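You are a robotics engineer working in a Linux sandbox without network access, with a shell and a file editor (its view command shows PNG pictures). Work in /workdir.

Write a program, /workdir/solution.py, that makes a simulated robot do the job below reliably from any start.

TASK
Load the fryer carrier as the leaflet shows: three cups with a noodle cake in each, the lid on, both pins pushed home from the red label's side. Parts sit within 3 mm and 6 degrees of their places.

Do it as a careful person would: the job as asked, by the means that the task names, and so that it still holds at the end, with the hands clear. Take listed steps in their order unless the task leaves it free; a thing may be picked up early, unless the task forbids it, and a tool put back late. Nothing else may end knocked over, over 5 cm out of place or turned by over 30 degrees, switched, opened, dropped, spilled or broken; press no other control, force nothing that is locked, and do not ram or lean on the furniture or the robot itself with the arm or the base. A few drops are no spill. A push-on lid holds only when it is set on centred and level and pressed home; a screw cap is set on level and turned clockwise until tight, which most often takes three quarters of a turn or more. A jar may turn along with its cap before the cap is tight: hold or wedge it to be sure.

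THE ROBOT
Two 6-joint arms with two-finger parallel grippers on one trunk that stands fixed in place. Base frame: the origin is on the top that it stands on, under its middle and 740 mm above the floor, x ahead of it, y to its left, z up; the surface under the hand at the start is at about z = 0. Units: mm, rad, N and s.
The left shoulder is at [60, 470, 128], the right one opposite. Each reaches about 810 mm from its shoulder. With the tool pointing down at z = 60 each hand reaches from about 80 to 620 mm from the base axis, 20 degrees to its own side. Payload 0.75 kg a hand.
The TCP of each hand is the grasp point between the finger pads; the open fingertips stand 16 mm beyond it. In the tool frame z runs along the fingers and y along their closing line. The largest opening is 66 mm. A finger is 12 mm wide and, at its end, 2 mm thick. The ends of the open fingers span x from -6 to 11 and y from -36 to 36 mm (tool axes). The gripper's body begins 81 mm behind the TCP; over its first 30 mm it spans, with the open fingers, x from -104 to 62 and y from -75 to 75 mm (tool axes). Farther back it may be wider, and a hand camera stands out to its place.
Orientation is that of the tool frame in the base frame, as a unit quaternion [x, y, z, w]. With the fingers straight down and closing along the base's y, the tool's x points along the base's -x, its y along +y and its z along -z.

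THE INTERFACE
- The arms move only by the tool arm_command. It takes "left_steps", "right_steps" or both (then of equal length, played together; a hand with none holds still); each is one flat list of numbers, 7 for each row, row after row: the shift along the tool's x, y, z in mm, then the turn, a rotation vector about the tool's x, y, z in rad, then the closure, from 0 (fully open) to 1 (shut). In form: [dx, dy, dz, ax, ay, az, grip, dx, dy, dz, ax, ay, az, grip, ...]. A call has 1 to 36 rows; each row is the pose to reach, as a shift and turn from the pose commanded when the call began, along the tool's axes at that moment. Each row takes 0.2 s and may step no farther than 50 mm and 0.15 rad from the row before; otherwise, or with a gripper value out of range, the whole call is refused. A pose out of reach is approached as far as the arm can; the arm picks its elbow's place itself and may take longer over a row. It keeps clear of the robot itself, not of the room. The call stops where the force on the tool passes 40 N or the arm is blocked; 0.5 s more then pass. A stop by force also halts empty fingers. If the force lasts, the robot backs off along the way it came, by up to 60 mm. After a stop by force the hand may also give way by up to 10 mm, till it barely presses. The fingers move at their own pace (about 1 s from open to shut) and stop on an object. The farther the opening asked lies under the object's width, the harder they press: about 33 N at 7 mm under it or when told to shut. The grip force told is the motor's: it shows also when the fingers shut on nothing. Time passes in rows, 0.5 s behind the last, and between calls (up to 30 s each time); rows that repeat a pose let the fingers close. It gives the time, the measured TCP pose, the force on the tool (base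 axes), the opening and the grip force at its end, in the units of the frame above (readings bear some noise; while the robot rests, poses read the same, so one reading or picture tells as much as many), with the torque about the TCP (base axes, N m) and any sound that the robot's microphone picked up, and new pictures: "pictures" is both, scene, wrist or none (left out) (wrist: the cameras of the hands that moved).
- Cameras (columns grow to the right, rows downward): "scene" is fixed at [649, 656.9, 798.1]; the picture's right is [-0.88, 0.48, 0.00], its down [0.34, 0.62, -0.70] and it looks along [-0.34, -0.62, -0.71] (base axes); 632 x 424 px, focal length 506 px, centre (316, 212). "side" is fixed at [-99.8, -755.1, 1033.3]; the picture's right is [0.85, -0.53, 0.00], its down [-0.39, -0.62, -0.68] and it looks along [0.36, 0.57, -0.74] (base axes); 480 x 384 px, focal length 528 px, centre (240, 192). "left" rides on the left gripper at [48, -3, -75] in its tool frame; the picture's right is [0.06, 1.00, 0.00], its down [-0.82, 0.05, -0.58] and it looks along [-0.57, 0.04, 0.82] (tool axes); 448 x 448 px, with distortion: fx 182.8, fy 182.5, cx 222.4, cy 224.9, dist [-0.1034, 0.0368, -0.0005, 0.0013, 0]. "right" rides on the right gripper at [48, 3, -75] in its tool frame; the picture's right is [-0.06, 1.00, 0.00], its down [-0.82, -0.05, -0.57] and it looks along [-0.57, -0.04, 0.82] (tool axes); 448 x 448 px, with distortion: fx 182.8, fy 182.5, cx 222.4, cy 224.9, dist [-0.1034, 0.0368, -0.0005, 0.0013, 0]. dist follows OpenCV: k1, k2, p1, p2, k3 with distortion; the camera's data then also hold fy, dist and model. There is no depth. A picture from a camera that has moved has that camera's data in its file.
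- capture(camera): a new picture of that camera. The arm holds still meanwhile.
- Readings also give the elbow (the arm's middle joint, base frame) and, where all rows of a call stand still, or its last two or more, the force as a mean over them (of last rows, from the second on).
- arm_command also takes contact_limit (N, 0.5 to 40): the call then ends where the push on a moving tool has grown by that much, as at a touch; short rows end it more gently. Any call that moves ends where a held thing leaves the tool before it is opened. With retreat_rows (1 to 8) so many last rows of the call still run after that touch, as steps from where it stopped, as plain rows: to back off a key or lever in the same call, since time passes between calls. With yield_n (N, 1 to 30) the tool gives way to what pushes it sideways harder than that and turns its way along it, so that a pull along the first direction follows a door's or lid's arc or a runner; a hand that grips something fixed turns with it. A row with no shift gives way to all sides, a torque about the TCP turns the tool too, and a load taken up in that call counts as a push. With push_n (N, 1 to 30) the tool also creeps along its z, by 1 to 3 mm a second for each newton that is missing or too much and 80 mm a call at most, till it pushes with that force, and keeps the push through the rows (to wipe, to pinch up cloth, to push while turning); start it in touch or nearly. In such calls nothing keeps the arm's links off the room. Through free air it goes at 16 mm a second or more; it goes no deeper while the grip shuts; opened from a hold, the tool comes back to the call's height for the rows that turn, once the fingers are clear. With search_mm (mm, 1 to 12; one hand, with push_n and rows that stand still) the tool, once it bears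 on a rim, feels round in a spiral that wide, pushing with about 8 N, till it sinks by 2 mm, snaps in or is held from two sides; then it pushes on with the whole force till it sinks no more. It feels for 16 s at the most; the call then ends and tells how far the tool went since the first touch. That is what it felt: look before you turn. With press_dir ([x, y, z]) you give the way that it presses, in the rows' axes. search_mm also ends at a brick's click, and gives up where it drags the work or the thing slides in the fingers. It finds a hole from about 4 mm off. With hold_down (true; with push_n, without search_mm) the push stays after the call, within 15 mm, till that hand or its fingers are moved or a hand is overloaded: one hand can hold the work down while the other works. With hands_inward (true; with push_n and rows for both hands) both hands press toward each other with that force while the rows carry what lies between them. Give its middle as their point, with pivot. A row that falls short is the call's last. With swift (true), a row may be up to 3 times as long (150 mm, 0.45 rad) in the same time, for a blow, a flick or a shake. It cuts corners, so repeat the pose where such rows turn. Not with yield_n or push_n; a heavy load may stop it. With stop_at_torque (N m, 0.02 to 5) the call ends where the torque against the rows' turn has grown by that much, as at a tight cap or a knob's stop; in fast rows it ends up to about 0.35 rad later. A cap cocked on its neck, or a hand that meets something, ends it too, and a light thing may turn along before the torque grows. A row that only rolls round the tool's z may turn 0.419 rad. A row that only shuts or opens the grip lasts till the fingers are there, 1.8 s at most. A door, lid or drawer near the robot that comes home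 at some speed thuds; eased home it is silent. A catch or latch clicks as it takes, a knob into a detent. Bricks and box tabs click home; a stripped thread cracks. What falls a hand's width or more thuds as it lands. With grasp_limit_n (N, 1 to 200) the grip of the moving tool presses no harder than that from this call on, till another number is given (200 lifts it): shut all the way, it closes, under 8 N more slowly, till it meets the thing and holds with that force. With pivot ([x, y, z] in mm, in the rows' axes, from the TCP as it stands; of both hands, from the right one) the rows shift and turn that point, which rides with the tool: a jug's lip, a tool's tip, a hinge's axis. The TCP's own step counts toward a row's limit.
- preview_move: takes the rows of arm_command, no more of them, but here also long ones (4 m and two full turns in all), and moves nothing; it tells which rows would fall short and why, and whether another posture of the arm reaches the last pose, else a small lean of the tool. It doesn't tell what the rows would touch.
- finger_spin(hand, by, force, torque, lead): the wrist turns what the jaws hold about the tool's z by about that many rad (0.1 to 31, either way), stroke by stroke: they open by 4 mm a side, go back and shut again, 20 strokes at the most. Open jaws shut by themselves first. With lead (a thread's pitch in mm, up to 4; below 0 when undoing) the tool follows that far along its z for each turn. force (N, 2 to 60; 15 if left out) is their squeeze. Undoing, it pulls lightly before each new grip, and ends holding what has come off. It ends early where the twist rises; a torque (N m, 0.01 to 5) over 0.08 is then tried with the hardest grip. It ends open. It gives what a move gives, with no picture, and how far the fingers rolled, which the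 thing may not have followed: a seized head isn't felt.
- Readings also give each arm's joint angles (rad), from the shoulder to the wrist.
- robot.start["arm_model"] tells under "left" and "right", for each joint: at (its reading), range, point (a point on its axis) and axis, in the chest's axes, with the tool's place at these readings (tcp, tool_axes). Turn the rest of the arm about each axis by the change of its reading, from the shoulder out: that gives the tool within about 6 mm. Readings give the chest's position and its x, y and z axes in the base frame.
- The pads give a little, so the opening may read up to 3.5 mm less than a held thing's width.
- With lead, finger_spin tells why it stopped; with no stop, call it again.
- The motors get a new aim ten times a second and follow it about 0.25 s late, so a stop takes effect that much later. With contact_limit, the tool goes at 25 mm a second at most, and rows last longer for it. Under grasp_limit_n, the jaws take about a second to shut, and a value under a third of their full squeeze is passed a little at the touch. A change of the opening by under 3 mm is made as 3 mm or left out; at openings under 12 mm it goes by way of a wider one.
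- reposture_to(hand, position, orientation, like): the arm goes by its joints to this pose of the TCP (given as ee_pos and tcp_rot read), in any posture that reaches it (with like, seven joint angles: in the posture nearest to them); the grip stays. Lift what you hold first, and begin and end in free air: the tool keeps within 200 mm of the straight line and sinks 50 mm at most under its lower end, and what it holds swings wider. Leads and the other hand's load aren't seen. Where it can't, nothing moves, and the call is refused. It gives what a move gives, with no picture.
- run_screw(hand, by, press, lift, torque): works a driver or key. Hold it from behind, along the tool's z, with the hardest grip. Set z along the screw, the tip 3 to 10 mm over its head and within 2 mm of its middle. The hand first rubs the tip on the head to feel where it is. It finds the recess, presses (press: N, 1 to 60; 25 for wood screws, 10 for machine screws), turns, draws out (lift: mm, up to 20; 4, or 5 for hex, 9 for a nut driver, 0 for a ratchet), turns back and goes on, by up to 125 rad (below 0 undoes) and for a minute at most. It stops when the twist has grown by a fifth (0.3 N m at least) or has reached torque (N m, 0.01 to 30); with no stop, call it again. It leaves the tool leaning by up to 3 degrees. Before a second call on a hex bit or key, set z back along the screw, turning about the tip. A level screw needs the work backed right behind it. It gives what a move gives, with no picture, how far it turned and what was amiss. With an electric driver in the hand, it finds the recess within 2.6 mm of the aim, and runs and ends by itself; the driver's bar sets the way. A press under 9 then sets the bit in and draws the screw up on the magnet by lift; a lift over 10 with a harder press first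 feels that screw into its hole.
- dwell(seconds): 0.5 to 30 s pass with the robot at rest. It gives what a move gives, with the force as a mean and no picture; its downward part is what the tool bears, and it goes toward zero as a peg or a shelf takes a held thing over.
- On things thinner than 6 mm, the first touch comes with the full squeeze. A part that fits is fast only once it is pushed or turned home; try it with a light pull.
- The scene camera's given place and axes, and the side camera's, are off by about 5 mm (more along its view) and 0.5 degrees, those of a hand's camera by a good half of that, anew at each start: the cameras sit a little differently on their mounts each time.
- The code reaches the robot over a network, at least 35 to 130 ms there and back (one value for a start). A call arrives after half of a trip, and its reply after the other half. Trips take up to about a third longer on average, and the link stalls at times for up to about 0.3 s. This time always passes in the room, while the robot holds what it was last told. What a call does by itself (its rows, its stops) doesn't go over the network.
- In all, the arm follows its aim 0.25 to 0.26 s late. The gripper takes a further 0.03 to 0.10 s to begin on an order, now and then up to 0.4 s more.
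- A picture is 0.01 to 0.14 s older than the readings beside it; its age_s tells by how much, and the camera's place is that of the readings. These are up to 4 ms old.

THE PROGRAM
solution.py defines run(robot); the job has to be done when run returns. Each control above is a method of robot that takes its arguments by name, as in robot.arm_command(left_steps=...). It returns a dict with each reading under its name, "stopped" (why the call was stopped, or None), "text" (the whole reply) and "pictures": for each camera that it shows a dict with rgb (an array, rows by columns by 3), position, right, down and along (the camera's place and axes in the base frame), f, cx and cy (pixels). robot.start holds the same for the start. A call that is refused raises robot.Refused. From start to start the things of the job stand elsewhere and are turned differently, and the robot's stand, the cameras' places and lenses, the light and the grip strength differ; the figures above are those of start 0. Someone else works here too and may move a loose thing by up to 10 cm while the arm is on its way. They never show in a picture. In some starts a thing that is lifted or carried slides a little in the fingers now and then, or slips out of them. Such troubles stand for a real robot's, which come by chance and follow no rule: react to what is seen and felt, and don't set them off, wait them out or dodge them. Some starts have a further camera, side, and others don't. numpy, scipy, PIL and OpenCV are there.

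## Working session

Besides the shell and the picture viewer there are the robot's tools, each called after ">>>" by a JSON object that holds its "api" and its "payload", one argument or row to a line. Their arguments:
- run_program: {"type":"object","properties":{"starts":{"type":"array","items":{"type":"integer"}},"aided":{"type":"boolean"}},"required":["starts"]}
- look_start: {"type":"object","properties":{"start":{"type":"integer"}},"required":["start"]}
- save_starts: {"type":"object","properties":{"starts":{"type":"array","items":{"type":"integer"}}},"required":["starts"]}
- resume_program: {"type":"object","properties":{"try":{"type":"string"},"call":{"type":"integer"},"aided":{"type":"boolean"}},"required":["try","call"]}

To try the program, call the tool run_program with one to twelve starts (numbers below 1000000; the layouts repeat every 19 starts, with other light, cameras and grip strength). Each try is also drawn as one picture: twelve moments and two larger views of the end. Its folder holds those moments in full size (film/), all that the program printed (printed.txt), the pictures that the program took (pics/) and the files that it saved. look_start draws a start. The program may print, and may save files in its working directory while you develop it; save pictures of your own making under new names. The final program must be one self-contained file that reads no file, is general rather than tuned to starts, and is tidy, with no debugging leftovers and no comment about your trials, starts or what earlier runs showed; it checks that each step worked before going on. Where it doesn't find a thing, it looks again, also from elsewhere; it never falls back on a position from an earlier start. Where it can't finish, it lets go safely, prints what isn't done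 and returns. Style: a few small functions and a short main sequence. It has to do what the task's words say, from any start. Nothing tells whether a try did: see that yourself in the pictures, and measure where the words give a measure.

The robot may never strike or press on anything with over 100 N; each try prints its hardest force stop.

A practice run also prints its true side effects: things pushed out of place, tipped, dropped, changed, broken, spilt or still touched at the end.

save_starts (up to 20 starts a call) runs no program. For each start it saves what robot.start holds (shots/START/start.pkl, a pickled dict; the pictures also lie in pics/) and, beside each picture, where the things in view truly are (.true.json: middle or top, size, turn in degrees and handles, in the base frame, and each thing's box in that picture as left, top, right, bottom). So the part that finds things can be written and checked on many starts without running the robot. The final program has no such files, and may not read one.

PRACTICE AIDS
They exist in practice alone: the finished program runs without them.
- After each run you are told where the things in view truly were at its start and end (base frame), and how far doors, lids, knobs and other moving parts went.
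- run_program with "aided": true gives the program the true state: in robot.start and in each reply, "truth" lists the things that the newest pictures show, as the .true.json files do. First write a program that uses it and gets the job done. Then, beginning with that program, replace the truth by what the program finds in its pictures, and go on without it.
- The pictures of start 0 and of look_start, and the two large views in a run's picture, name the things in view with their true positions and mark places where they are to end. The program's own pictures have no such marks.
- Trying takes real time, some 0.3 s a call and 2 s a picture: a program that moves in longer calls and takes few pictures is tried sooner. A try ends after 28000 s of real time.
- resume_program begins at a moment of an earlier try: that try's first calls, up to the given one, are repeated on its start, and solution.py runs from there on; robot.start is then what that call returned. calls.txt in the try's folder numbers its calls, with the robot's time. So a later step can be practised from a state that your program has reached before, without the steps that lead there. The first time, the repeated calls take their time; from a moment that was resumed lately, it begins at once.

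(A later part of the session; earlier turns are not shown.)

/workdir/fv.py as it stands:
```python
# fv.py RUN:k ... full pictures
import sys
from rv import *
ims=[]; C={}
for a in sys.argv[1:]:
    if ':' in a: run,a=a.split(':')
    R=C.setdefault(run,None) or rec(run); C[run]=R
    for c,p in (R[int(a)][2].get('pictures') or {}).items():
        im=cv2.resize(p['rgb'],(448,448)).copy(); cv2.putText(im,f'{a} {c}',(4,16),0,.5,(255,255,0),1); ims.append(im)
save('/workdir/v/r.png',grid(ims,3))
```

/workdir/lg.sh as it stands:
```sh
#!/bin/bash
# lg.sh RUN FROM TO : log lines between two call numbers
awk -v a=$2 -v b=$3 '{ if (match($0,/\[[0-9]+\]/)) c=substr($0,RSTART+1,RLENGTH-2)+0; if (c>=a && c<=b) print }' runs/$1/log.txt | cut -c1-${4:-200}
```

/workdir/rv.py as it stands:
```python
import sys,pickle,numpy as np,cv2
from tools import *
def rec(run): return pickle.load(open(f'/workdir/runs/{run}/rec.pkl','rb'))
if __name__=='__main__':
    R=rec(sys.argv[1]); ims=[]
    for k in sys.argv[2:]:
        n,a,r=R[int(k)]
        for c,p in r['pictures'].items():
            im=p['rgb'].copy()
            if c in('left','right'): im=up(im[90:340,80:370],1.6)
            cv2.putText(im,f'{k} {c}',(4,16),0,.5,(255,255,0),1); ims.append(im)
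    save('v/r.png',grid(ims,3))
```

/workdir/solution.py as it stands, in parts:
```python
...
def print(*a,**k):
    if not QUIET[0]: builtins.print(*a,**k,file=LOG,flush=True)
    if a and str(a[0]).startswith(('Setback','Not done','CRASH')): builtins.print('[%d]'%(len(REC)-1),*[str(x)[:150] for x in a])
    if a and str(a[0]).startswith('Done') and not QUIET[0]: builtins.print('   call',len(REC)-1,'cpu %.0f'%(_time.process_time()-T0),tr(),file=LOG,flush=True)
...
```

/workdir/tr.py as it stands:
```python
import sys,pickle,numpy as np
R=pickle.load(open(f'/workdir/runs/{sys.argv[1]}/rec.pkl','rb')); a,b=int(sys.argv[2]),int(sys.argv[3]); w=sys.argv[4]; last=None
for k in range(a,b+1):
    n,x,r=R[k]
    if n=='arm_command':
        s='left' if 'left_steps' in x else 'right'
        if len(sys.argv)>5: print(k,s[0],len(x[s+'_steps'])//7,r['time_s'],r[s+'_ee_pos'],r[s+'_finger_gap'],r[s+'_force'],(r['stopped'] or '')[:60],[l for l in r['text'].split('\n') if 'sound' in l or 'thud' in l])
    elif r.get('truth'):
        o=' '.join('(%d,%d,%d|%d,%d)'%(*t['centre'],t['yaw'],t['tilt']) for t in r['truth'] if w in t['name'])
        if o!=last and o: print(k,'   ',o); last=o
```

```bash
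cd /workdir && ./lg.sh 064_start234 140 232 150 | grep "PICK\|ENTRY\|lower\|Setback\|Done\|OFF\|carrier" | cut -c1-130; python3 tr.py 064_start234 140 232 noodle | cut -c1-100; python3 tr.py 064_start234 150 190 cup | cut -c1-100;  python3 fv.py 064_start234:159 164 172 179; grep -h "ENTRY a cake" runs/082*/log.txt | cut -c15-
```

```text
  fit 112 [140] obse carrier 0.74 len 1444 moved [ 0.7 -0.6  0.5] [-0.  -0.   0.3] at [414.   31.3   0.5]
Done: cup 3
PICK [140] cake left cost 3.3 [ 195.7 -103.9   41.1] pitch 0.45 [ 1.3  0.6  1.3 -0.   0.7  0.1]
  lower [149] True 2 [ 0.1  1.6 -2.4] [ 0.4 -0.1 -0.3] [0.0, 2.4, 3.1]
  fit 120 [157] obse carrier 0.70 len 519 moved [-0.   0.6 -0.5] [-0.1  0.1 -0.2] at [413.7  31.9  -0.5]
  fit 123 [159] obse carrier 0.72 len 492 moved [-1.2  0.3 -0.8] [-0.2  0.3 -0.2] at [412.5  31.6  -0.8]
  ENTRY a cake left 0.45 -0.4 0.2 -2.1 0.8 1.0 -0.0 -1.9 0.0
Setback: the left arm stopped in row 4 (left hand): the held thing left the tool; the commanded pose is now the measured one
  fit 126 [170] obse carrier 0.74 len 485 moved [ 0.2 -0.6  0.5] [-0.1 -0.   0. ] at [413.7  30.7   0.5]
  fit 129 [172] obse carrier 0.76 len 560 moved [-0.3 -0.2  0.1] [-0.3  0.   0.1] at [413.3  30.7   0.1]
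  ENTRY a cake left 0.45 -0.1 -0.4 -1.0 0.3 -0.4 -0.2 -3.6 15.0
  lower [177] True 3 [-1.2 -1.  -1.6] [-0.2 -0.  -0.1] [-0.7, -0.8, 3.1]
Setback: the left arm stopped in row 2 (left hand): the held thing left the tool; the commanded pose is now the measured one
Setback: the left arm stopped in row 4 (left hand): the held thing left the tool; the commanded pose is now the measured one
  lower [192] True 4 [ 0.4 -0.1 -0.8] [-0.2  0.1  0.1] [8.0, -10.5, 4.0]
PICK [194] cake right cost 4.7 [430.  -63.8  36.6] pitch 0.62 [ 0.7  0.6  1.5  0.7  0.7 -1.4]
  lower [204] True 2 [-0.   0.   1.1] [0.2 0.  0. ] [2.4, 2.6, 4.5]
  fit 138 [211] obse carrier 0.67 len 1170 moved [0.3 0.3 1. ] [ 0.2 -0.1 -0.1] at [413.8  31.4   1. ]
  fit 141 [213] obse carrier 0.71 len 977 moved [-0.5 -0.7  0.3] [-0.4  0.5  0.2] at [412.9  30.3   0.3]
  ENTRY a cake right 0.61 -0.3 0.2 -2.1 -0.7 0.0 1.0 -1.2 0.0
  lower [218] True 2 [ 0.2  0.1 -0.3] [ 0.1 -0.1 -0. ] [1.7, 3.4, 5.4]
  fit 142 [221] obse carrier 0.69 len 1178 moved [0.4 0.3 0.3] [ 0.  -0.  -0.1] at [413.9  31.3   0.3]
  OFF [221] 1.0 [ 1. -0.] [2. 0.]
Done: cake 1
PICK [221] cake right cost 4.1 [ 316.  -160.9   41.1] pitch 0.45 [ 0.7  0.2  2.   0.5  0.7 -1.5]
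  lower [230] True 2 [-1.6 -0.4  0.1] [0.2 0.3 0.3] [1.8, 2.0, 5.5]
140     (204,-105,22|-113,0) (234,-200,22|-73,0) (323,-157,22|-33,0)
153     (203,-106,22|-113,0) (234,-200,22|-73,0) (323,-157,22|-33,0)
157     (487,30,144|-85,1) (234,-200,22|-73,0) (323,-157,22|-33,0)
159     (486,32,83|-84,1) (234,-200,22|-73,0) (323,-157,22|-33,0)
161     (488,33,74|-85,0) (234,-200,22|-73,0) (323,-157,22|-33,0)
164     (487,34,54|-80,14) (234,-200,22|-73,0) (323,-157,22|-33,0)
166     (488,34,182|-80,14) (234,-200,22|-73,0) (323,-157,22|-33,0)
170     (488,33,143|-50,14) (234,-200,22|-73,0) (323,-157,22|-33,0)
172     (487,34,82|-50,15) (234,-200,22|-73,0) (323,-157,22|-33,0)
174     (488,33,71|-50,15) (234,-200,22|-73,0) (323,-157,22|-33,0)
179     (485,34,60|-53,27) (234,-200,22|-73,0) (323,-157,22|-33,0)
181     (484,34,99|-53,27) (234,-200,22|-73,0) (323,-157,22|-33,0)
183     (485,32,185|-54,29) (234,-200,22|-73,0) (323,-157,22|-33,0)
188     (437,-58,49|-112,28) (234,-200,22|-73,0) (323,-157,22|-33,0)
199     (437,-57,18|-108,0) (234,-200,22|-73,0) (323,-157,22|-33,0)
207     (436,-55,18|-101,0) (234,-200,22|-73,0) (323,-157,22|-33,0)
211     (487,37,152|-147,0) (234,-200,22|-73,0) (323,-157,22|-33,0)
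213     (488,35,85|-147,0) (234,-200,22|-73,0) (323,-157,22|-33,0)
216     (488,35,73|-147,0) (234,-200,22|-73,0) (323,-157,22|-33,0)
221     (488,34,30|-147,0) (234,-200,22|-73,0) (323,-157,22|-33,0)
232     (488,34,30|-147,0) (234,-200,22|-73,0) (321,-157,22|-34,0)
153     (419,34,31|154,0) (351,35,31|-39,0) (486,34,31|-78,0)
164     (419,34,31|154,0) (351,35,31|-39,0) (488,33,31|-79,0)
166     (419,34,31|154,0) (351,35,31|-39,0) (487,33,31|-79,0)
179     (419,34,31|154,0) (351,35,31|-39,0) (488,33,31|-79,0)
181     (419,34,31|154,0) (351,35,31|-39,0) (486,34,31|-79,0)
 right 0.05 -0.3 0.1 0.0 0.0 -1.8 -0.3 0.9 0.0
 right 0.25 0.1 0.1 0.7 0.7 -0.4 -0.4 0.3 0.0
 right 0.62 0.6 -0.5 1.2 0.7 -0.1 -0.5 -0.7 0.0
 right 0.44 0.2 -0.2 0.0 0.0 -0.2 0.9 -0.9 0.0
 right 0.61 0.5 -0.3 1.9 -0.7 -0.6 -0.0 1.2 0.0
 left 0.62 -0.6 0.4 1.0 -0.1 -0.2 0.3 -0.6 1.0
 right 0.06 -0.7 -0.1 -0.7 -0.7 -0.1 0.4 -2.2 0.0
 right 0.24 0.3 -0.2 0.7 -0.7 0.1 0.7 -1.3 0.0
 right 0.62 0.2 0.5 0.0 0.0 -0.4 0.2 -2.0 0.0
 right 0.05 -0.7 -0.3 -1.4 0.0 0.4 0.3 -0.0 0.0
 right 0.25 0.2 -0.4 0.7 -0.7 -0.3 1.1 0.3 0.0
 right 0.62 0.3 0.2 -1.7 1.5 0.8 -0.7 -3.0 3.0
 right 0.05 0.2 0.0 0.1 -1.4 0.2 1.4 0.4 4.0
 right 0.25 0.2 0.5 -0.7 0.7 0.5 0.4 -1.0 1.0
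 right 0.45 0.2 -0.2 1.3 0.4 -1.3 -0.4 -1.7 0.0
 right 0.25 -0.5 0.3 0.0 0.0 -0.4 0.6 -0.9 0.0
 right 0.62 -0.3 0.6 0.0 1.0 0.3 -0.5 0.5 1.0
 left 0.05 0.4 -0.1 0.0 1.4 0.3 -0.7 0.4 0.0
 right 0.05 0.0 0.6 -1.4 1.5 -0.4 -0.1 -1.4 0.0
 right 0.45 -0.1 0.4 0.0 1.0 -0.4 -0.4 -0.2 0.0
 right 0.62 -0.4 0.4 -1.4 1.4 0.3 -0.5 -0.7 0.0
 left 0.45 -0.2 -0.1 -1.6 -1.2 -0.2 1.0 -0.7 0.0
 right 0.62 -0.1 0.1 0.0 0.0 0.2 -0.2 -0.8 0.0
 left 0.05 -0.2 0.4 -1.4 -0.1 -0.8 0.9 -1.6 1.0
 right 0.05 0.2 0.3 -0.7 0.7 -0.5 0.3 -0.9 0.0
 right 0.25 -0.3 -0.4 -1.4 -0.0 0.7 0.1 -0.4 0.0
 right 0.62 0.3 -0.6 0.0 -1.0 0.4 0.2 -1.6 1.0
 right 0.25 -0.4 -0.2 -1.0 0.1 1.3 -1.4 -0.9 0.0
 right 0.45 0.2 -0.2 0.0 0.0 0.6 -0.7 -0.3 0.0
 right 0.62 -0.8 -0.0 -0.1 -1.0 0.8 -0.1 -1.1 0.0
```

View /workdir/v/r.png

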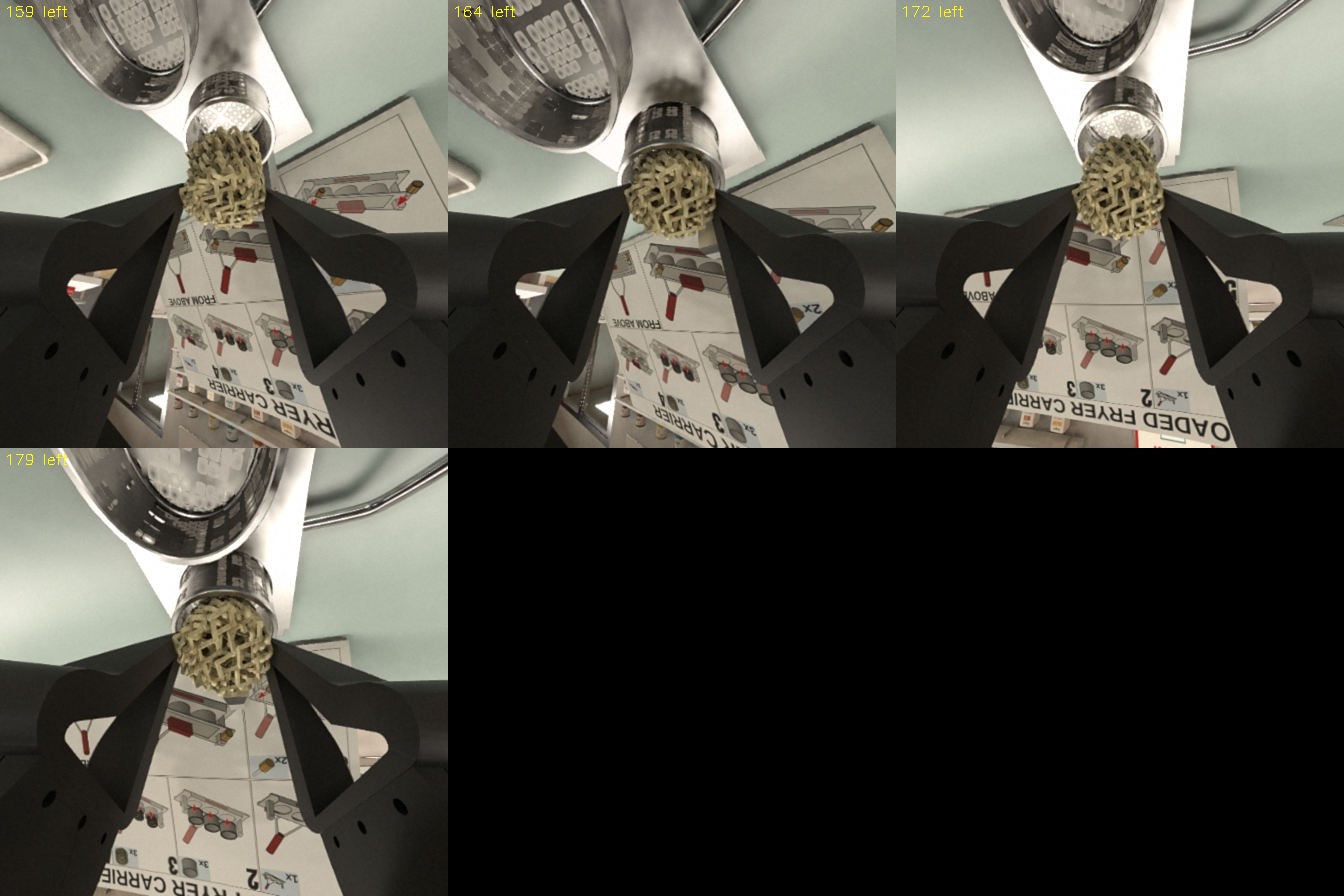

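```bash
cd /workdir && cat build.sh && ./build.sh && wc -l solution.py && awk 'length>120{print FILENAME": "FNR}' solution.py; python3 -c "import ast;ast.parse(open('solution.py').read());print('ok')"; grep -n -i -E "debug|trial|start [0-9]|earlier|truth|open\(|imwrite|pickle|np\.save|LOG|dev" solution.py | head -30
```

```text
#!/bin/bash
cd /workdir; cat src/p*.py "$@" > solution.py; python3 -c "import ast;ast.parse(open('solution.py').read())"
1918 solution.py
ok
398:            solid = cv2.morphologyEx(self.colour(layer), cv2.MORPH_CLOSE, np.ones((5, 5), np.uint8))
469:            trials = seeds[:, None] + RANDOM.normal(size=(len(seeds), 50, 6)) @ scatter.T
470:            trials[:, 0] = seeds
471:            merits = merit(trials.reshape(-1, 6), blur).reshape(len(seeds), -1)
472:            seeds = trials[np.arange(len(seeds)), merits.argmax(1)]
533:    def add(self, mean, deviation):
536:        self.loosen(slot, deviation)
539:    def loosen(self, slot, deviation):
540:        self.cov[slot, slot] += np.square(deviation)
1067:def looks_open(view, cup, end):
1075:    return np.clip(2 * np.log(light.std() / light.mean() / 0.07 + 1e-9), -1, 1)
1085:        if sum(looks_open(view, thing, 0) - looks_open(view, thing, np.pi) for view in views) < 0:
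```

```bash
cd /workdir && sed -n 1,420p solution.py
```

```text
"""Load the fryer carrier: three cups, a cake in each, the lid, both pins.

Every part is a wire model that is fitted to the edges in the pictures. The fits feed one
Kalman filter, which holds the parts' places and the errors of the arms and their cameras.
Units are mm and rad; poses are 4 x 4 matrices.
"""
import collections
import contextlib
import copy
import functools
import itertools

import cv2
import numpy as np
from numpy.linalg import inv, norm
from scipy.ndimage import maximum_filter
from scipy.spatial.distance import cdist
from scipy.spatial.transform import Rotation

RANDOM = np.random.default_rng(0)


class Setback(Exception):
    """A step did not work out."""


def cheapest(options):
    """The option with the lowest cost, which is its first item."""
    return min(options, key=lambda option: option[0], default=(np.inf, None))


# ---------------------------------------------------------------- poses

def frame(shift=(0, 0, 0), turn=(0, 0, 0)):
    pose = np.eye(4)
    pose[:3, :3] = cv2.Rodrigues(np.array(turn, float))[0]
    pose[:3, 3] = shift
    return pose


def flat(x, y, z=0, yaw=0):
    return frame((x, y, z), (0, 0, yaw))


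def twist(step):
    return frame(step[:3], step[3:])


def turn_of(pose):
    return Rotation.from_matrix(pose[:3, :3]).as_rotvec()


def step_of(pose):
    return np.r_[pose[:3, 3], turn_of(pose)]


def gap_between(pose, start):
    """Shift and turn from start to pose, in the outer frame's axes."""
    return np.r_[pose[:3, 3] - start[:3, 3], turn_of(pose @ inv(start))]


def carry(pose, points):
    return np.asarray(points) @ pose[:3, :3].T + pose[:3, 3]


def raised(pose, height):
    return flat(0, 0, height) @ pose


def yaw_of(pose):
    return np.arctan2(pose[1, 0], pose[0, 0])


def spread(shift, degrees):
    """Covariance of a pose that is unsure by so many mm and degrees along and about each axis."""
    return np.diag(np.r_[np.broadcast_to(shift, 3), np.radians(np.broadcast_to(degrees, 3))] ** 2)


def moved_spread(pose, cov):
    """A covariance of steps in a thing's own frame, as one of steps in the outer frame."""
    turn = pose[:3, :3]
    change = np.block([[turn, np.cross(pose[:3, 3], turn.T).T], [np.zeros((3, 3)), turn]])
    return change @ cov @ change.T


def hand_down(point, yaw, pitch=0):
    """Fingers down at a point, the camera looking along yaw, the tips swung forward by pitch."""
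    return flat(*point, yaw) @ frame(turn=(0, np.pi - pitch, 0))


# ---------------------------------------------------------------- shapes
# An outline is an array of short strokes: the middle of each, then its direction times its length.

WELLS, POSTS = (-68, 0, 68), (-112, 112)
FLOOR, DECK, POST_TOP, HOLE = 7.6, 23, 79.4, 67.5
CUP_HEIGHT, CAKE_HEIGHT, PIN_HEAD, PIN_TIP, DISH_FLOOR = 46, 36, 12, 46, 4
CAKE_SEAT, RIM, SHANK = FLOOR + 3.5, FLOOR + CUP_HEIGHT, PIN_TIP - PIN_HEAD
FINGER = np.array([(15.4, 20.9, -23.4), (8.4, 0.27, 16.1), (-1.55, 0.07, 15.4), (-27, 7.1, -53.9)])


def path(corners, stroke=3.0):
    parts = []
    for a, b in itertools.pairwise(np.array(corners, float)):
        count = max(1, round(norm(b - a) / stroke))
        middles = a + np.outer((np.arange(count) + 0.5) / count, b - a)
        parts.append(np.c_[middles, np.tile((b - a) / count, (count, 1))])
    return np.vstack(parts)


def rectangle(x, y, z, half_x, half_y, stroke=3.0):
    signs = ((1, 1), (1, -1), (-1, -1), (-1, 1), (1, 1))
    return path([(x + a * half_x, y + b * half_y, z) for a, b in signs], stroke)


def circle(centre, radius, axis=(0, 0, 1), count=56):
    u = np.cross(axis, (0, 1, 0)) / norm(axis)
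    v = np.cross(axis, u) / norm(axis)
    angle = np.arange(count)[:, None] * 2 * np.pi / count
    return np.c_[centre + radius * (np.cos(angle) * u + np.sin(angle) * v),
                 2 * np.pi * radius / count * (np.cos(angle) * v - np.sin(angle) * u)]


def flanks(a, b, radius, eye, end_radius=None):
    """The two lines that bound a rod as seen from eye."""
    a, b = np.array(a, float), np.array(b, float)
    axis = (b - a) / norm(b - a)
    toward = eye - a - axis * ((eye - a) @ axis)
    cos = min(radius / norm(toward), 0.99)
    toward /= norm(toward)
    sides = [cos * toward + s * np.sqrt(1 - cos ** 2) * np.cross(axis, toward) for s in (-1, 1)]
    return np.vstack([path([a + radius * s, b + (end_radius or radius) * s], 2.5) for s in sides])


def rod(a, b, radius, eye):
    parts = [flanks(a, b, radius, eye)]
    for end, outward in ((a, np.subtract(a, b)), (b, np.subtract(b, a))):
        rim = circle(np.array(end), radius, outward, round(2 * radius))
        sight = eye - rim[:, :3]
        parts.append(rim[(sight @ outward > 0) | ((sight * (rim[:, :3] - end)).sum(1) > 0)])
    return np.vstack(parts)


def block(x, y, half_x, half_y, low, high):
    return (x - half_x, y - half_y, low), (x + half_x, y + half_y, high)


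def drum(radius, low, high, x=0, y=0):
    return [block(x, y, radius * np.cos(a), radius * np.sin(a), low, high) for a in (0.3, 0.62, 0.95, 1.27)]


def hidden(points, eye, blocks, margin):
    """Which points have one of the blocks, grown by margin, between them and the eye."""
    blocks = np.array(blocks, float)[:, :, None]
    sight = eye - points + 1e-9
    a, b = (blocks[:, 0] - margin - points) / sight, (blocks[:, 1] + margin - points) / sight
    enter, leave = np.minimum(a, b).max(2), np.maximum(a, b).min(2)
    return ((leave > np.maximum(enter, 0)) & (enter < 1)).any(0)


def distance_to(points, blocks, axes=3):
    """How far each point lies from the nearest block; with two axes, as seen from above."""
    points, blocks = points[:, :axes], np.array(blocks, float)[:, :, None, :axes]
    beyond = np.maximum(blocks[:, 0] - points, points - blocks[:, 1])
    return (norm(np.maximum(beyond, 0), axis=2) + np.minimum(beyond.max(2), 0)).min(0)


def corners_of(blocks, spacing=35):
    grids = [itertools.product(*[np.linspace(a, b, int((b - a) / spacing) + 2) for a, b in zip(*one)])
             for one in blocks]
    return np.array([point for grid in grids for point in grid])


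def unhidden(outline, eye, blocks):
    return outline[~hidden(outline[:, :3], eye, blocks, -0.15)]


CARRIER_BODY = [block(0, 0, 42, 130, FLOOR - 3, FLOOR), block(0, 0, 42, 104.2, FLOOR, DECK),
                *[block(0, y, 8, 8, FLOOR, POST_TOP - 4.2) for y in POSTS],
                *[block(0, y, 5.1, 5.1, FLOOR, POST_TOP) for y in POSTS]]
CARRIER_HANDLE = [block(80, 0, 38, 42, 10, 35), block(133, 0, 22, 12, 27, 67), block(170, 0, 20, 12, 48, 86)]
KNOB = [block(0, 0, 7.7, 28.7, 4, 31)]
HAND_BODY = corners_of([((-104, -75, -111), (62, 75, -81)), ((30, -22, -95), (70, 22, -65))], 22)
HAND = [block(0, 0, 12, 25, -20, 16), block(0, 0, 28, 45, -81, -20), block(0, 0, 65, 75, -220, -81)]


def carrier_outline(eye):
    """x runs from the label's side to the handle, y along the wells."""
    plate = rectangle(0, 0, FLOOR, 42, 130)
    parts = [plate[abs(plate[:, 1]) > 104], rectangle(0, 0, DECK, 42, 104.2),
             rod((116.4, 0, 38), (183.3, 0, 75.7), 12.1, eye)]
    parts += [circle(np.array((0, y, DECK)), 28.6) for y in WELLS]
    for y in POSTS:
        side = np.sign(y)
        parts += [rectangle(0, y, POST_TOP, 5.1, 5.1, 2), rectangle(0, y, POST_TOP - 4.2, 8, 8, 2),
                  flanks((42, 40 * side, 13), (73.5, 40 * side, 13), 2, eye),
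                  flanks((73.5, 40 * side, 13), (116.4, 12 * side, 38), 2, eye)]
        for x in (-8, 8):
            parts.append(circle(np.array((x, y, HOLE)), 3.3, (1, 0, 0), 14))
            parts += [path([(x, y + d, FLOOR), (x, y + d, POST_TOP - 4.2)]) for d in (-8, 8)]
    return unhidden(np.vstack(parts), eye, CARRIER_BODY)


def facing(ring, eye):
    return (ring[:, :2] * (eye[:2] - ring[:, :2])).sum(1) > 0


def cup_outline(eye):
    rim, foot = circle(np.array((0, 0, CUP_HEIGHT)), 28.1), circle(np.array((0, 0, 1.5)), 27.3)
    parts = [rim[facing(rim, eye) | (eye[2] > CUP_HEIGHT)], foot[facing(foot, eye) | (eye[2] < 0)]]
    if eye[2] > CUP_HEIGHT + 5:
        floor = circle(np.array((0, 0, 3.5)), 24.8)
        through_top = floor[:, :2] + (eye[:2] - floor[:, :2]) * (CUP_HEIGHT - 3.5) / (eye[2] - 3.5)
        parts += [circle(np.array((0, 0, CUP_HEIGHT)), 25.8), floor[norm(through_top, axis=1) < 24.5]]
    if norm(eye[:2]) > 35:
        parts.append(flanks((0, 0, 3), (0, 0, 42), 28.1, eye))
    return np.vstack(parts)


def cake_outline(eye):
    """Only what bounds the cake against its ground: it has no sharp edges of its own."""
    top, foot = circle(np.array((0, 0, 32)), 23), circle(np.array((0, 0, 2.5)), 21)
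    near = facing(top, eye)
    sides = [flanks((0, 0, 2.5), (0, 0, 32), 21, eye, 23)] if near.any() else []
    return np.vstack([top[near != (eye[2] > 32)], foot[near != (eye[2] < 2.5)], *sides])


def lid_outline(eye):
    """y runs along the lid."""
    parts = [rectangle(0, 0, 4, 31.9, 129), rectangle(0, 0, 4, 24.6, 93.8), rectangle(0, 0, 31, 7.7, 28.7, 2),
             rectangle(0, 0, 5.5, 7.7, 28.7, 2), *[rectangle(0, y, 4, 9, 9, 2) for y in POSTS]]
    parts += [path([(x, y, 5.5), (x, y, 31)]) for x in (-7.7, 7.7) for y in (-28.7, 28.7)]
    return unhidden(np.vstack(parts), eye, KNOB)


def pin_outline(eye):
    """x runs from the middle of the eight-sided head to the tip."""
    angle = np.pi / 8 + np.arange(9) * np.pi / 4
    corner = 9.6 * np.c_[0 * angle, np.cos(angle), np.sin(angle)]
    shown = ((eye - corner[:8]) * (corner[:8] + corner[1:])).sum(1) > 0
    half = np.array((PIN_HEAD - 0.3, 0, 0))
    shank = np.vstack([flanks(half, (PIN_TIP - 5, 0, 0), 2.7, eye),
                       flanks((PIN_TIP - 5, 0, 0), (PIN_TIP, 0, 0), 2.7, eye, 0.8),
                       path([(PIN_TIP, -0.8, 0), (PIN_TIP, 0.8, 0)])])
    parts = [unhidden(shank, eye, [block(0, 0, PIN_HEAD, 8, -8, 8)])]
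    for k in range(8):
        if shown[k] or shown[k - 1]:
            parts.append(path([corner[k] - half, corner[k] + half], 2.5))
        parts += [path(corner[k:k + 2] + s * half, 2.5) for s in (-1, 1) if shown[k] != (s * eye[0] > PIN_HEAD)]
    return np.vstack(parts)


def dish_outline(eye):
    return rectangle(0, 0, 16, 124, 94, 6)


def leaflet_outline(eye):
    return path([(-96, -210, 0), (-96, 210, 0), (39, 210, 265), (39, -210, 265), (-96, -210, 0)], 8)


def finger_outline(gap):
    ridge, tip, heel, root = FINGER
    one = path([0.6 * ridge + 0.4 * tip, tip, heel, 0.15 * heel + 0.85 * root], 1.5) + (0, gap / 2, 0, 0, 0, 0)
    return np.vstack([one, one * (1, -1, 1, 1, -1, 1)])


@functools.cache
def hand_points(gap):
    """Points on the outside of the gripper, in its tool frame."""
    ridge, tip, heel, root = FINGER
    rims = path([(27, 30, -50), ridge, (11, 2.5, 16), (-6, 2.5, 16), (-12, 20, -23), (-27, 30, -54)], 8)
    one = np.vstack([rims, path([(25, 7, -45), tip, heel, root], 8)])[:, :3] + (0, gap / 2, 0)
    return np.vstack([one, one * (1, -1, 1), HAND_BODY])


class Kind:
    """A sort of thing. It looks the same at so many turns round its upright; mark is a point of its colour."""

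    def __init__(self, name, outline, blocks, turns, mark=(0, 0, 0), colour=None, rest=0.0):
        self.name, self.outline, self.blocks, self.turns = name, outline, blocks, turns
        self.mark, self.colour, self.rest = np.array(mark, float), colour, rest
        self.layer = "yellow" if outline is cake_outline else "plain"
        self.points = corners_of(blocks)
        self.radius = norm(self.points, axis=1).max()

    def resting(self, tilt=0.0):
        """Its pose on the table; a round thing may be tilted onto its side or its top, a pin onto its head."""
        if not tilt:
            return flat(0, 0, self.rest)
        if self is PIN:
            return frame((0, 0, PIN_HEAD), (0, -tilt, 0))
        half, radius = self.points[:, 2].max() / 2, norm(self.points[:, :2], axis=1).max()
        return frame((0, 0, radius if tilt == LYING else half), (0, tilt, 0)) @ flat(0, 0, -half)

    def yaws(self, tilt, spacing):
        """Turns round the upright in which it looks different."""
        turns = 1 if tilt == LYING else self.turns
        return np.arange(0, 2 * np.pi / turns, spacing) if turns < ROUND else [0]


ROUND, LYING = 24, np.pi / 2
CARRIER = Kind("carrier", carrier_outline, CARRIER_BODY + CARRIER_HANDLE, 1, (150, 0, 57), "red")
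CUP = Kind("cup", cup_outline, drum(28, 0, CUP_HEIGHT), ROUND, (0, 0, 23))
CAKE = Kind("cake", cake_outline, drum(22.5, 0, CAKE_HEIGHT), ROUND, (0, 0, 18), "yellow")
LID = Kind("lid", lid_outline, KNOB + [block(0, 0, 32, 129, 0, 4)], 2, (0, 0, 22), "red")
PIN = Kind("pin", pin_outline, [block(0, 0, PIN_HEAD, 9, -9, 9), block(29, 0, 17, 2.7, -2.7, 2.7)], 1,
           colour="yellow", rest=9)
DISH = Kind("dish", dish_outline, [block(0, 0, 125, 95, 0, 3), *[block(x, 0, 3, 95, 0, 16) for x in (-122, 122)],
                                   *[block(0, y, 125, 3, 0, 16) for y in (-92, 92)]], 2)
LEAFLET = Kind("leaflet", leaflet_outline,
               [block(z / 3.9, 0, 96 - z / 3.9, 210, z, z + 27) for z in range(0, 260, 27)], 1)

# ---------------------------------------------------------------- pictures

GOOD = 0.5


def given_pose(picture):
    pose = np.eye(4)
    pose[:3] = np.array([picture[key] for key in ("right", "down", "along", "position")]).T
    return twist(step_of(pose))


def white_balance(picture):
    """Gains that turn the table, the greenest of what a camera sees on its plane, into a set grey."""
    view = View(picture)
    points = carry(inv(view.given), [(x, y, 0) for x in range(100, 550, 10) for y in range(-450, 450, 10)])
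    cells = view.cells(points[view.shows(points)])
    greenness = -view.lab()[cells][:, 1]
    return 165 / np.median(picture["rgb"][cells][greenness >= np.percentile(greenness, 60)], axis=0)


def score_of(support, lengths, slopes):
    """The share of an outline that lies on edges; less where hardly any edge stops it from sliding some way."""
    share = support @ lengths / lengths.sum()
    held, whole = (slopes.T * lengths * support) @ slopes, (slopes.T * lengths) @ slopes
    slack = 0.002 * np.trace(whole) * np.eye(3)
    return min(share, np.linalg.eigvals(inv(whole + slack) @ (held + share * slack)).real.min() + 0.27)


class View:
    """One picture, and fits of outlines to its edges. Poses here are in the camera's frame."""

    def __init__(self, picture, arm=None, gains=1.0, hands=()):
        self.picture, self.arm, self.hands, self.given = picture, arm, hands, given_pose(picture)
        self.size = np.array(picture["rgb"].shape[1::-1])
        self.gains = gains / max(np.max(gains), 1)
        self.joints = arm.joints if arm else None
        self.masked = self.finger_mask() if arm else np.zeros(self.size[::-1], bool)

    def camera(self, state=None):
        return self.arm.tool(self.joints, state) @ self.arm.mount(state) if self.arm else self.given

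    def project(self, points):
        lens = self.picture
        depth = np.maximum(points[..., 2], 1)
        x, y = points[..., 0] / depth, points[..., 1] / depth
        k1, k2, p1, p2 = (float(k) for k in lens.get("dist", np.zeros(5))[:4])
        r = np.minimum(x * x + y * y, 6)
        bulge = 1 + k1 * r + k2 * r * r
        u = lens["f"] * (x * bulge + 2 * p1 * x * y + p2 * (r + 2 * x * x)) + lens["cx"]
        v = lens.get("fy", lens["f"]) * (y * bulge + 2 * p2 * x * y + p1 * (r + 2 * y * y)) + lens["cy"]
        return np.stack([u, v], -1)

    def cells(self, points):
        """Rows and columns of the points' pixels; what is outside lands on the border."""
        pixel = np.clip(self.project(points) + 0.5, 0, self.size - 1).astype(int)
        return pixel[..., 1], pixel[..., 0]

    def shows(self, points):
        pixel = self.project(points)
        inside = (points[..., 2] > 15) & (pixel > 3).all(-1) & (pixel < self.size - 4).all(-1)
        return inside & ~self.masked[self.cells(points)]

    def finger_mask(self):
        mask = np.zeros(self.size[::-1], np.uint8)
        mask[340:] = 1
        ridge, tip, heel, root = FINGER
        blade = [tip, heel, root, (10, 40, -65), 1.4 * ridge - 0.4 * tip, tip]
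        knuckle = [root, (26, 7, -42), (26, 30, -42), (28, 33, -52), (25, 50, -65), root]
        for corners, side in itertools.product((blade, knuckle), (-1, 1)):
            points = (path(corners)[:, :3] + (0, self.arm.gap / 2, 0)) * (1, side, 1)
            pixels = self.project(carry(inv(self.arm.mount()), points))
            cv2.fillPoly(mask, [np.clip(pixels, -2000, 2000).astype(np.int32)], 1)
        return cv2.dilate(mask, np.ones((9, 9), np.uint8)) > 0

    def lab(self, gains=1.0):
        return cv2.cvtColor(np.float32(self.picture["rgb"] / 255 * gains), cv2.COLOR_RGB2Lab)

    def colour(self, name):
        """From 0 to 1: how yellow, as noodles and brass are, or how red each pixel is."""
        light, a, b = cv2.split(cv2.GaussianBlur(self.lab(self.gains), (0, 0), 0.7))
        strength = b - 0.6 * abs(a - 4) if name == "yellow" else 0.5 * (a - abs(b - 0.5 * a)) - 4
        return np.clip((strength / (light + 25) - 0.025) / 0.17, 0, 1)

    @functools.lru_cache(4)
    def gradients(self, layer):
        if layer == "yellow":
            solid = cv2.morphologyEx(self.colour(layer), cv2.MORPH_CLOSE, np.ones((5, 5), np.uint8))
            image = cv2.GaussianBlur(cv2.merge([solid * 30] * 3), (0, 0), 2)
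        else:
            image = cv2.GaussianBlur(self.lab() * np.float32([1, 2, 1.2]), (0, 0), 0.6)
        return [cv2.Sobel(image, cv2.CV_32F, k, 1 - k, scale=1 / 8) for k in (1, 0)]

    @functools.lru_cache(2)
    def edges(self, layer):
        """For each pixel and each of 12 directions: how much an edge runs through it."""
        gx, gy = self.gradients(layer)
        xx, xy, yy = (cv2.GaussianBlur(g.sum(2), (0, 0), 0.7) for g in (gx * gx, gx * gy, gy * gy))
        angle, size = np.arctan2(2 * xy, xx - yy) / 2, np.sqrt(np.hypot(xx - yy, 2 * xy))
        v, u = np.indices(size.shape, np.float32)
        beside = [cv2.remap(size, u + s * np.cos(angle), v + s * np.sin(angle), cv2.INTER_LINEAR) for s in (-1, 1)]
        edge = (size >= np.maximum(*beside)) * (size > 0.7) * ~self.masked * size ** 2 / (size ** 2 + 4)
        away = angle[..., None] - np.arange(12, dtype=np.float32) * np.pi / 12
        return edge[..., None] * np.exp(5 * np.cos(2 * away) - 5)

    @functools.lru_cache(4)
    def edge_map(self, layer, blur):
        """The same for edges that run nearby, beyond mere clutter."""
        near = np.tanh(cv2.GaussianBlur(self.edges(layer), (0, 0), blur) * 3 * blur)
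        near -= 0.7 * near.mean(2, keepdims=True) + 0.1
```

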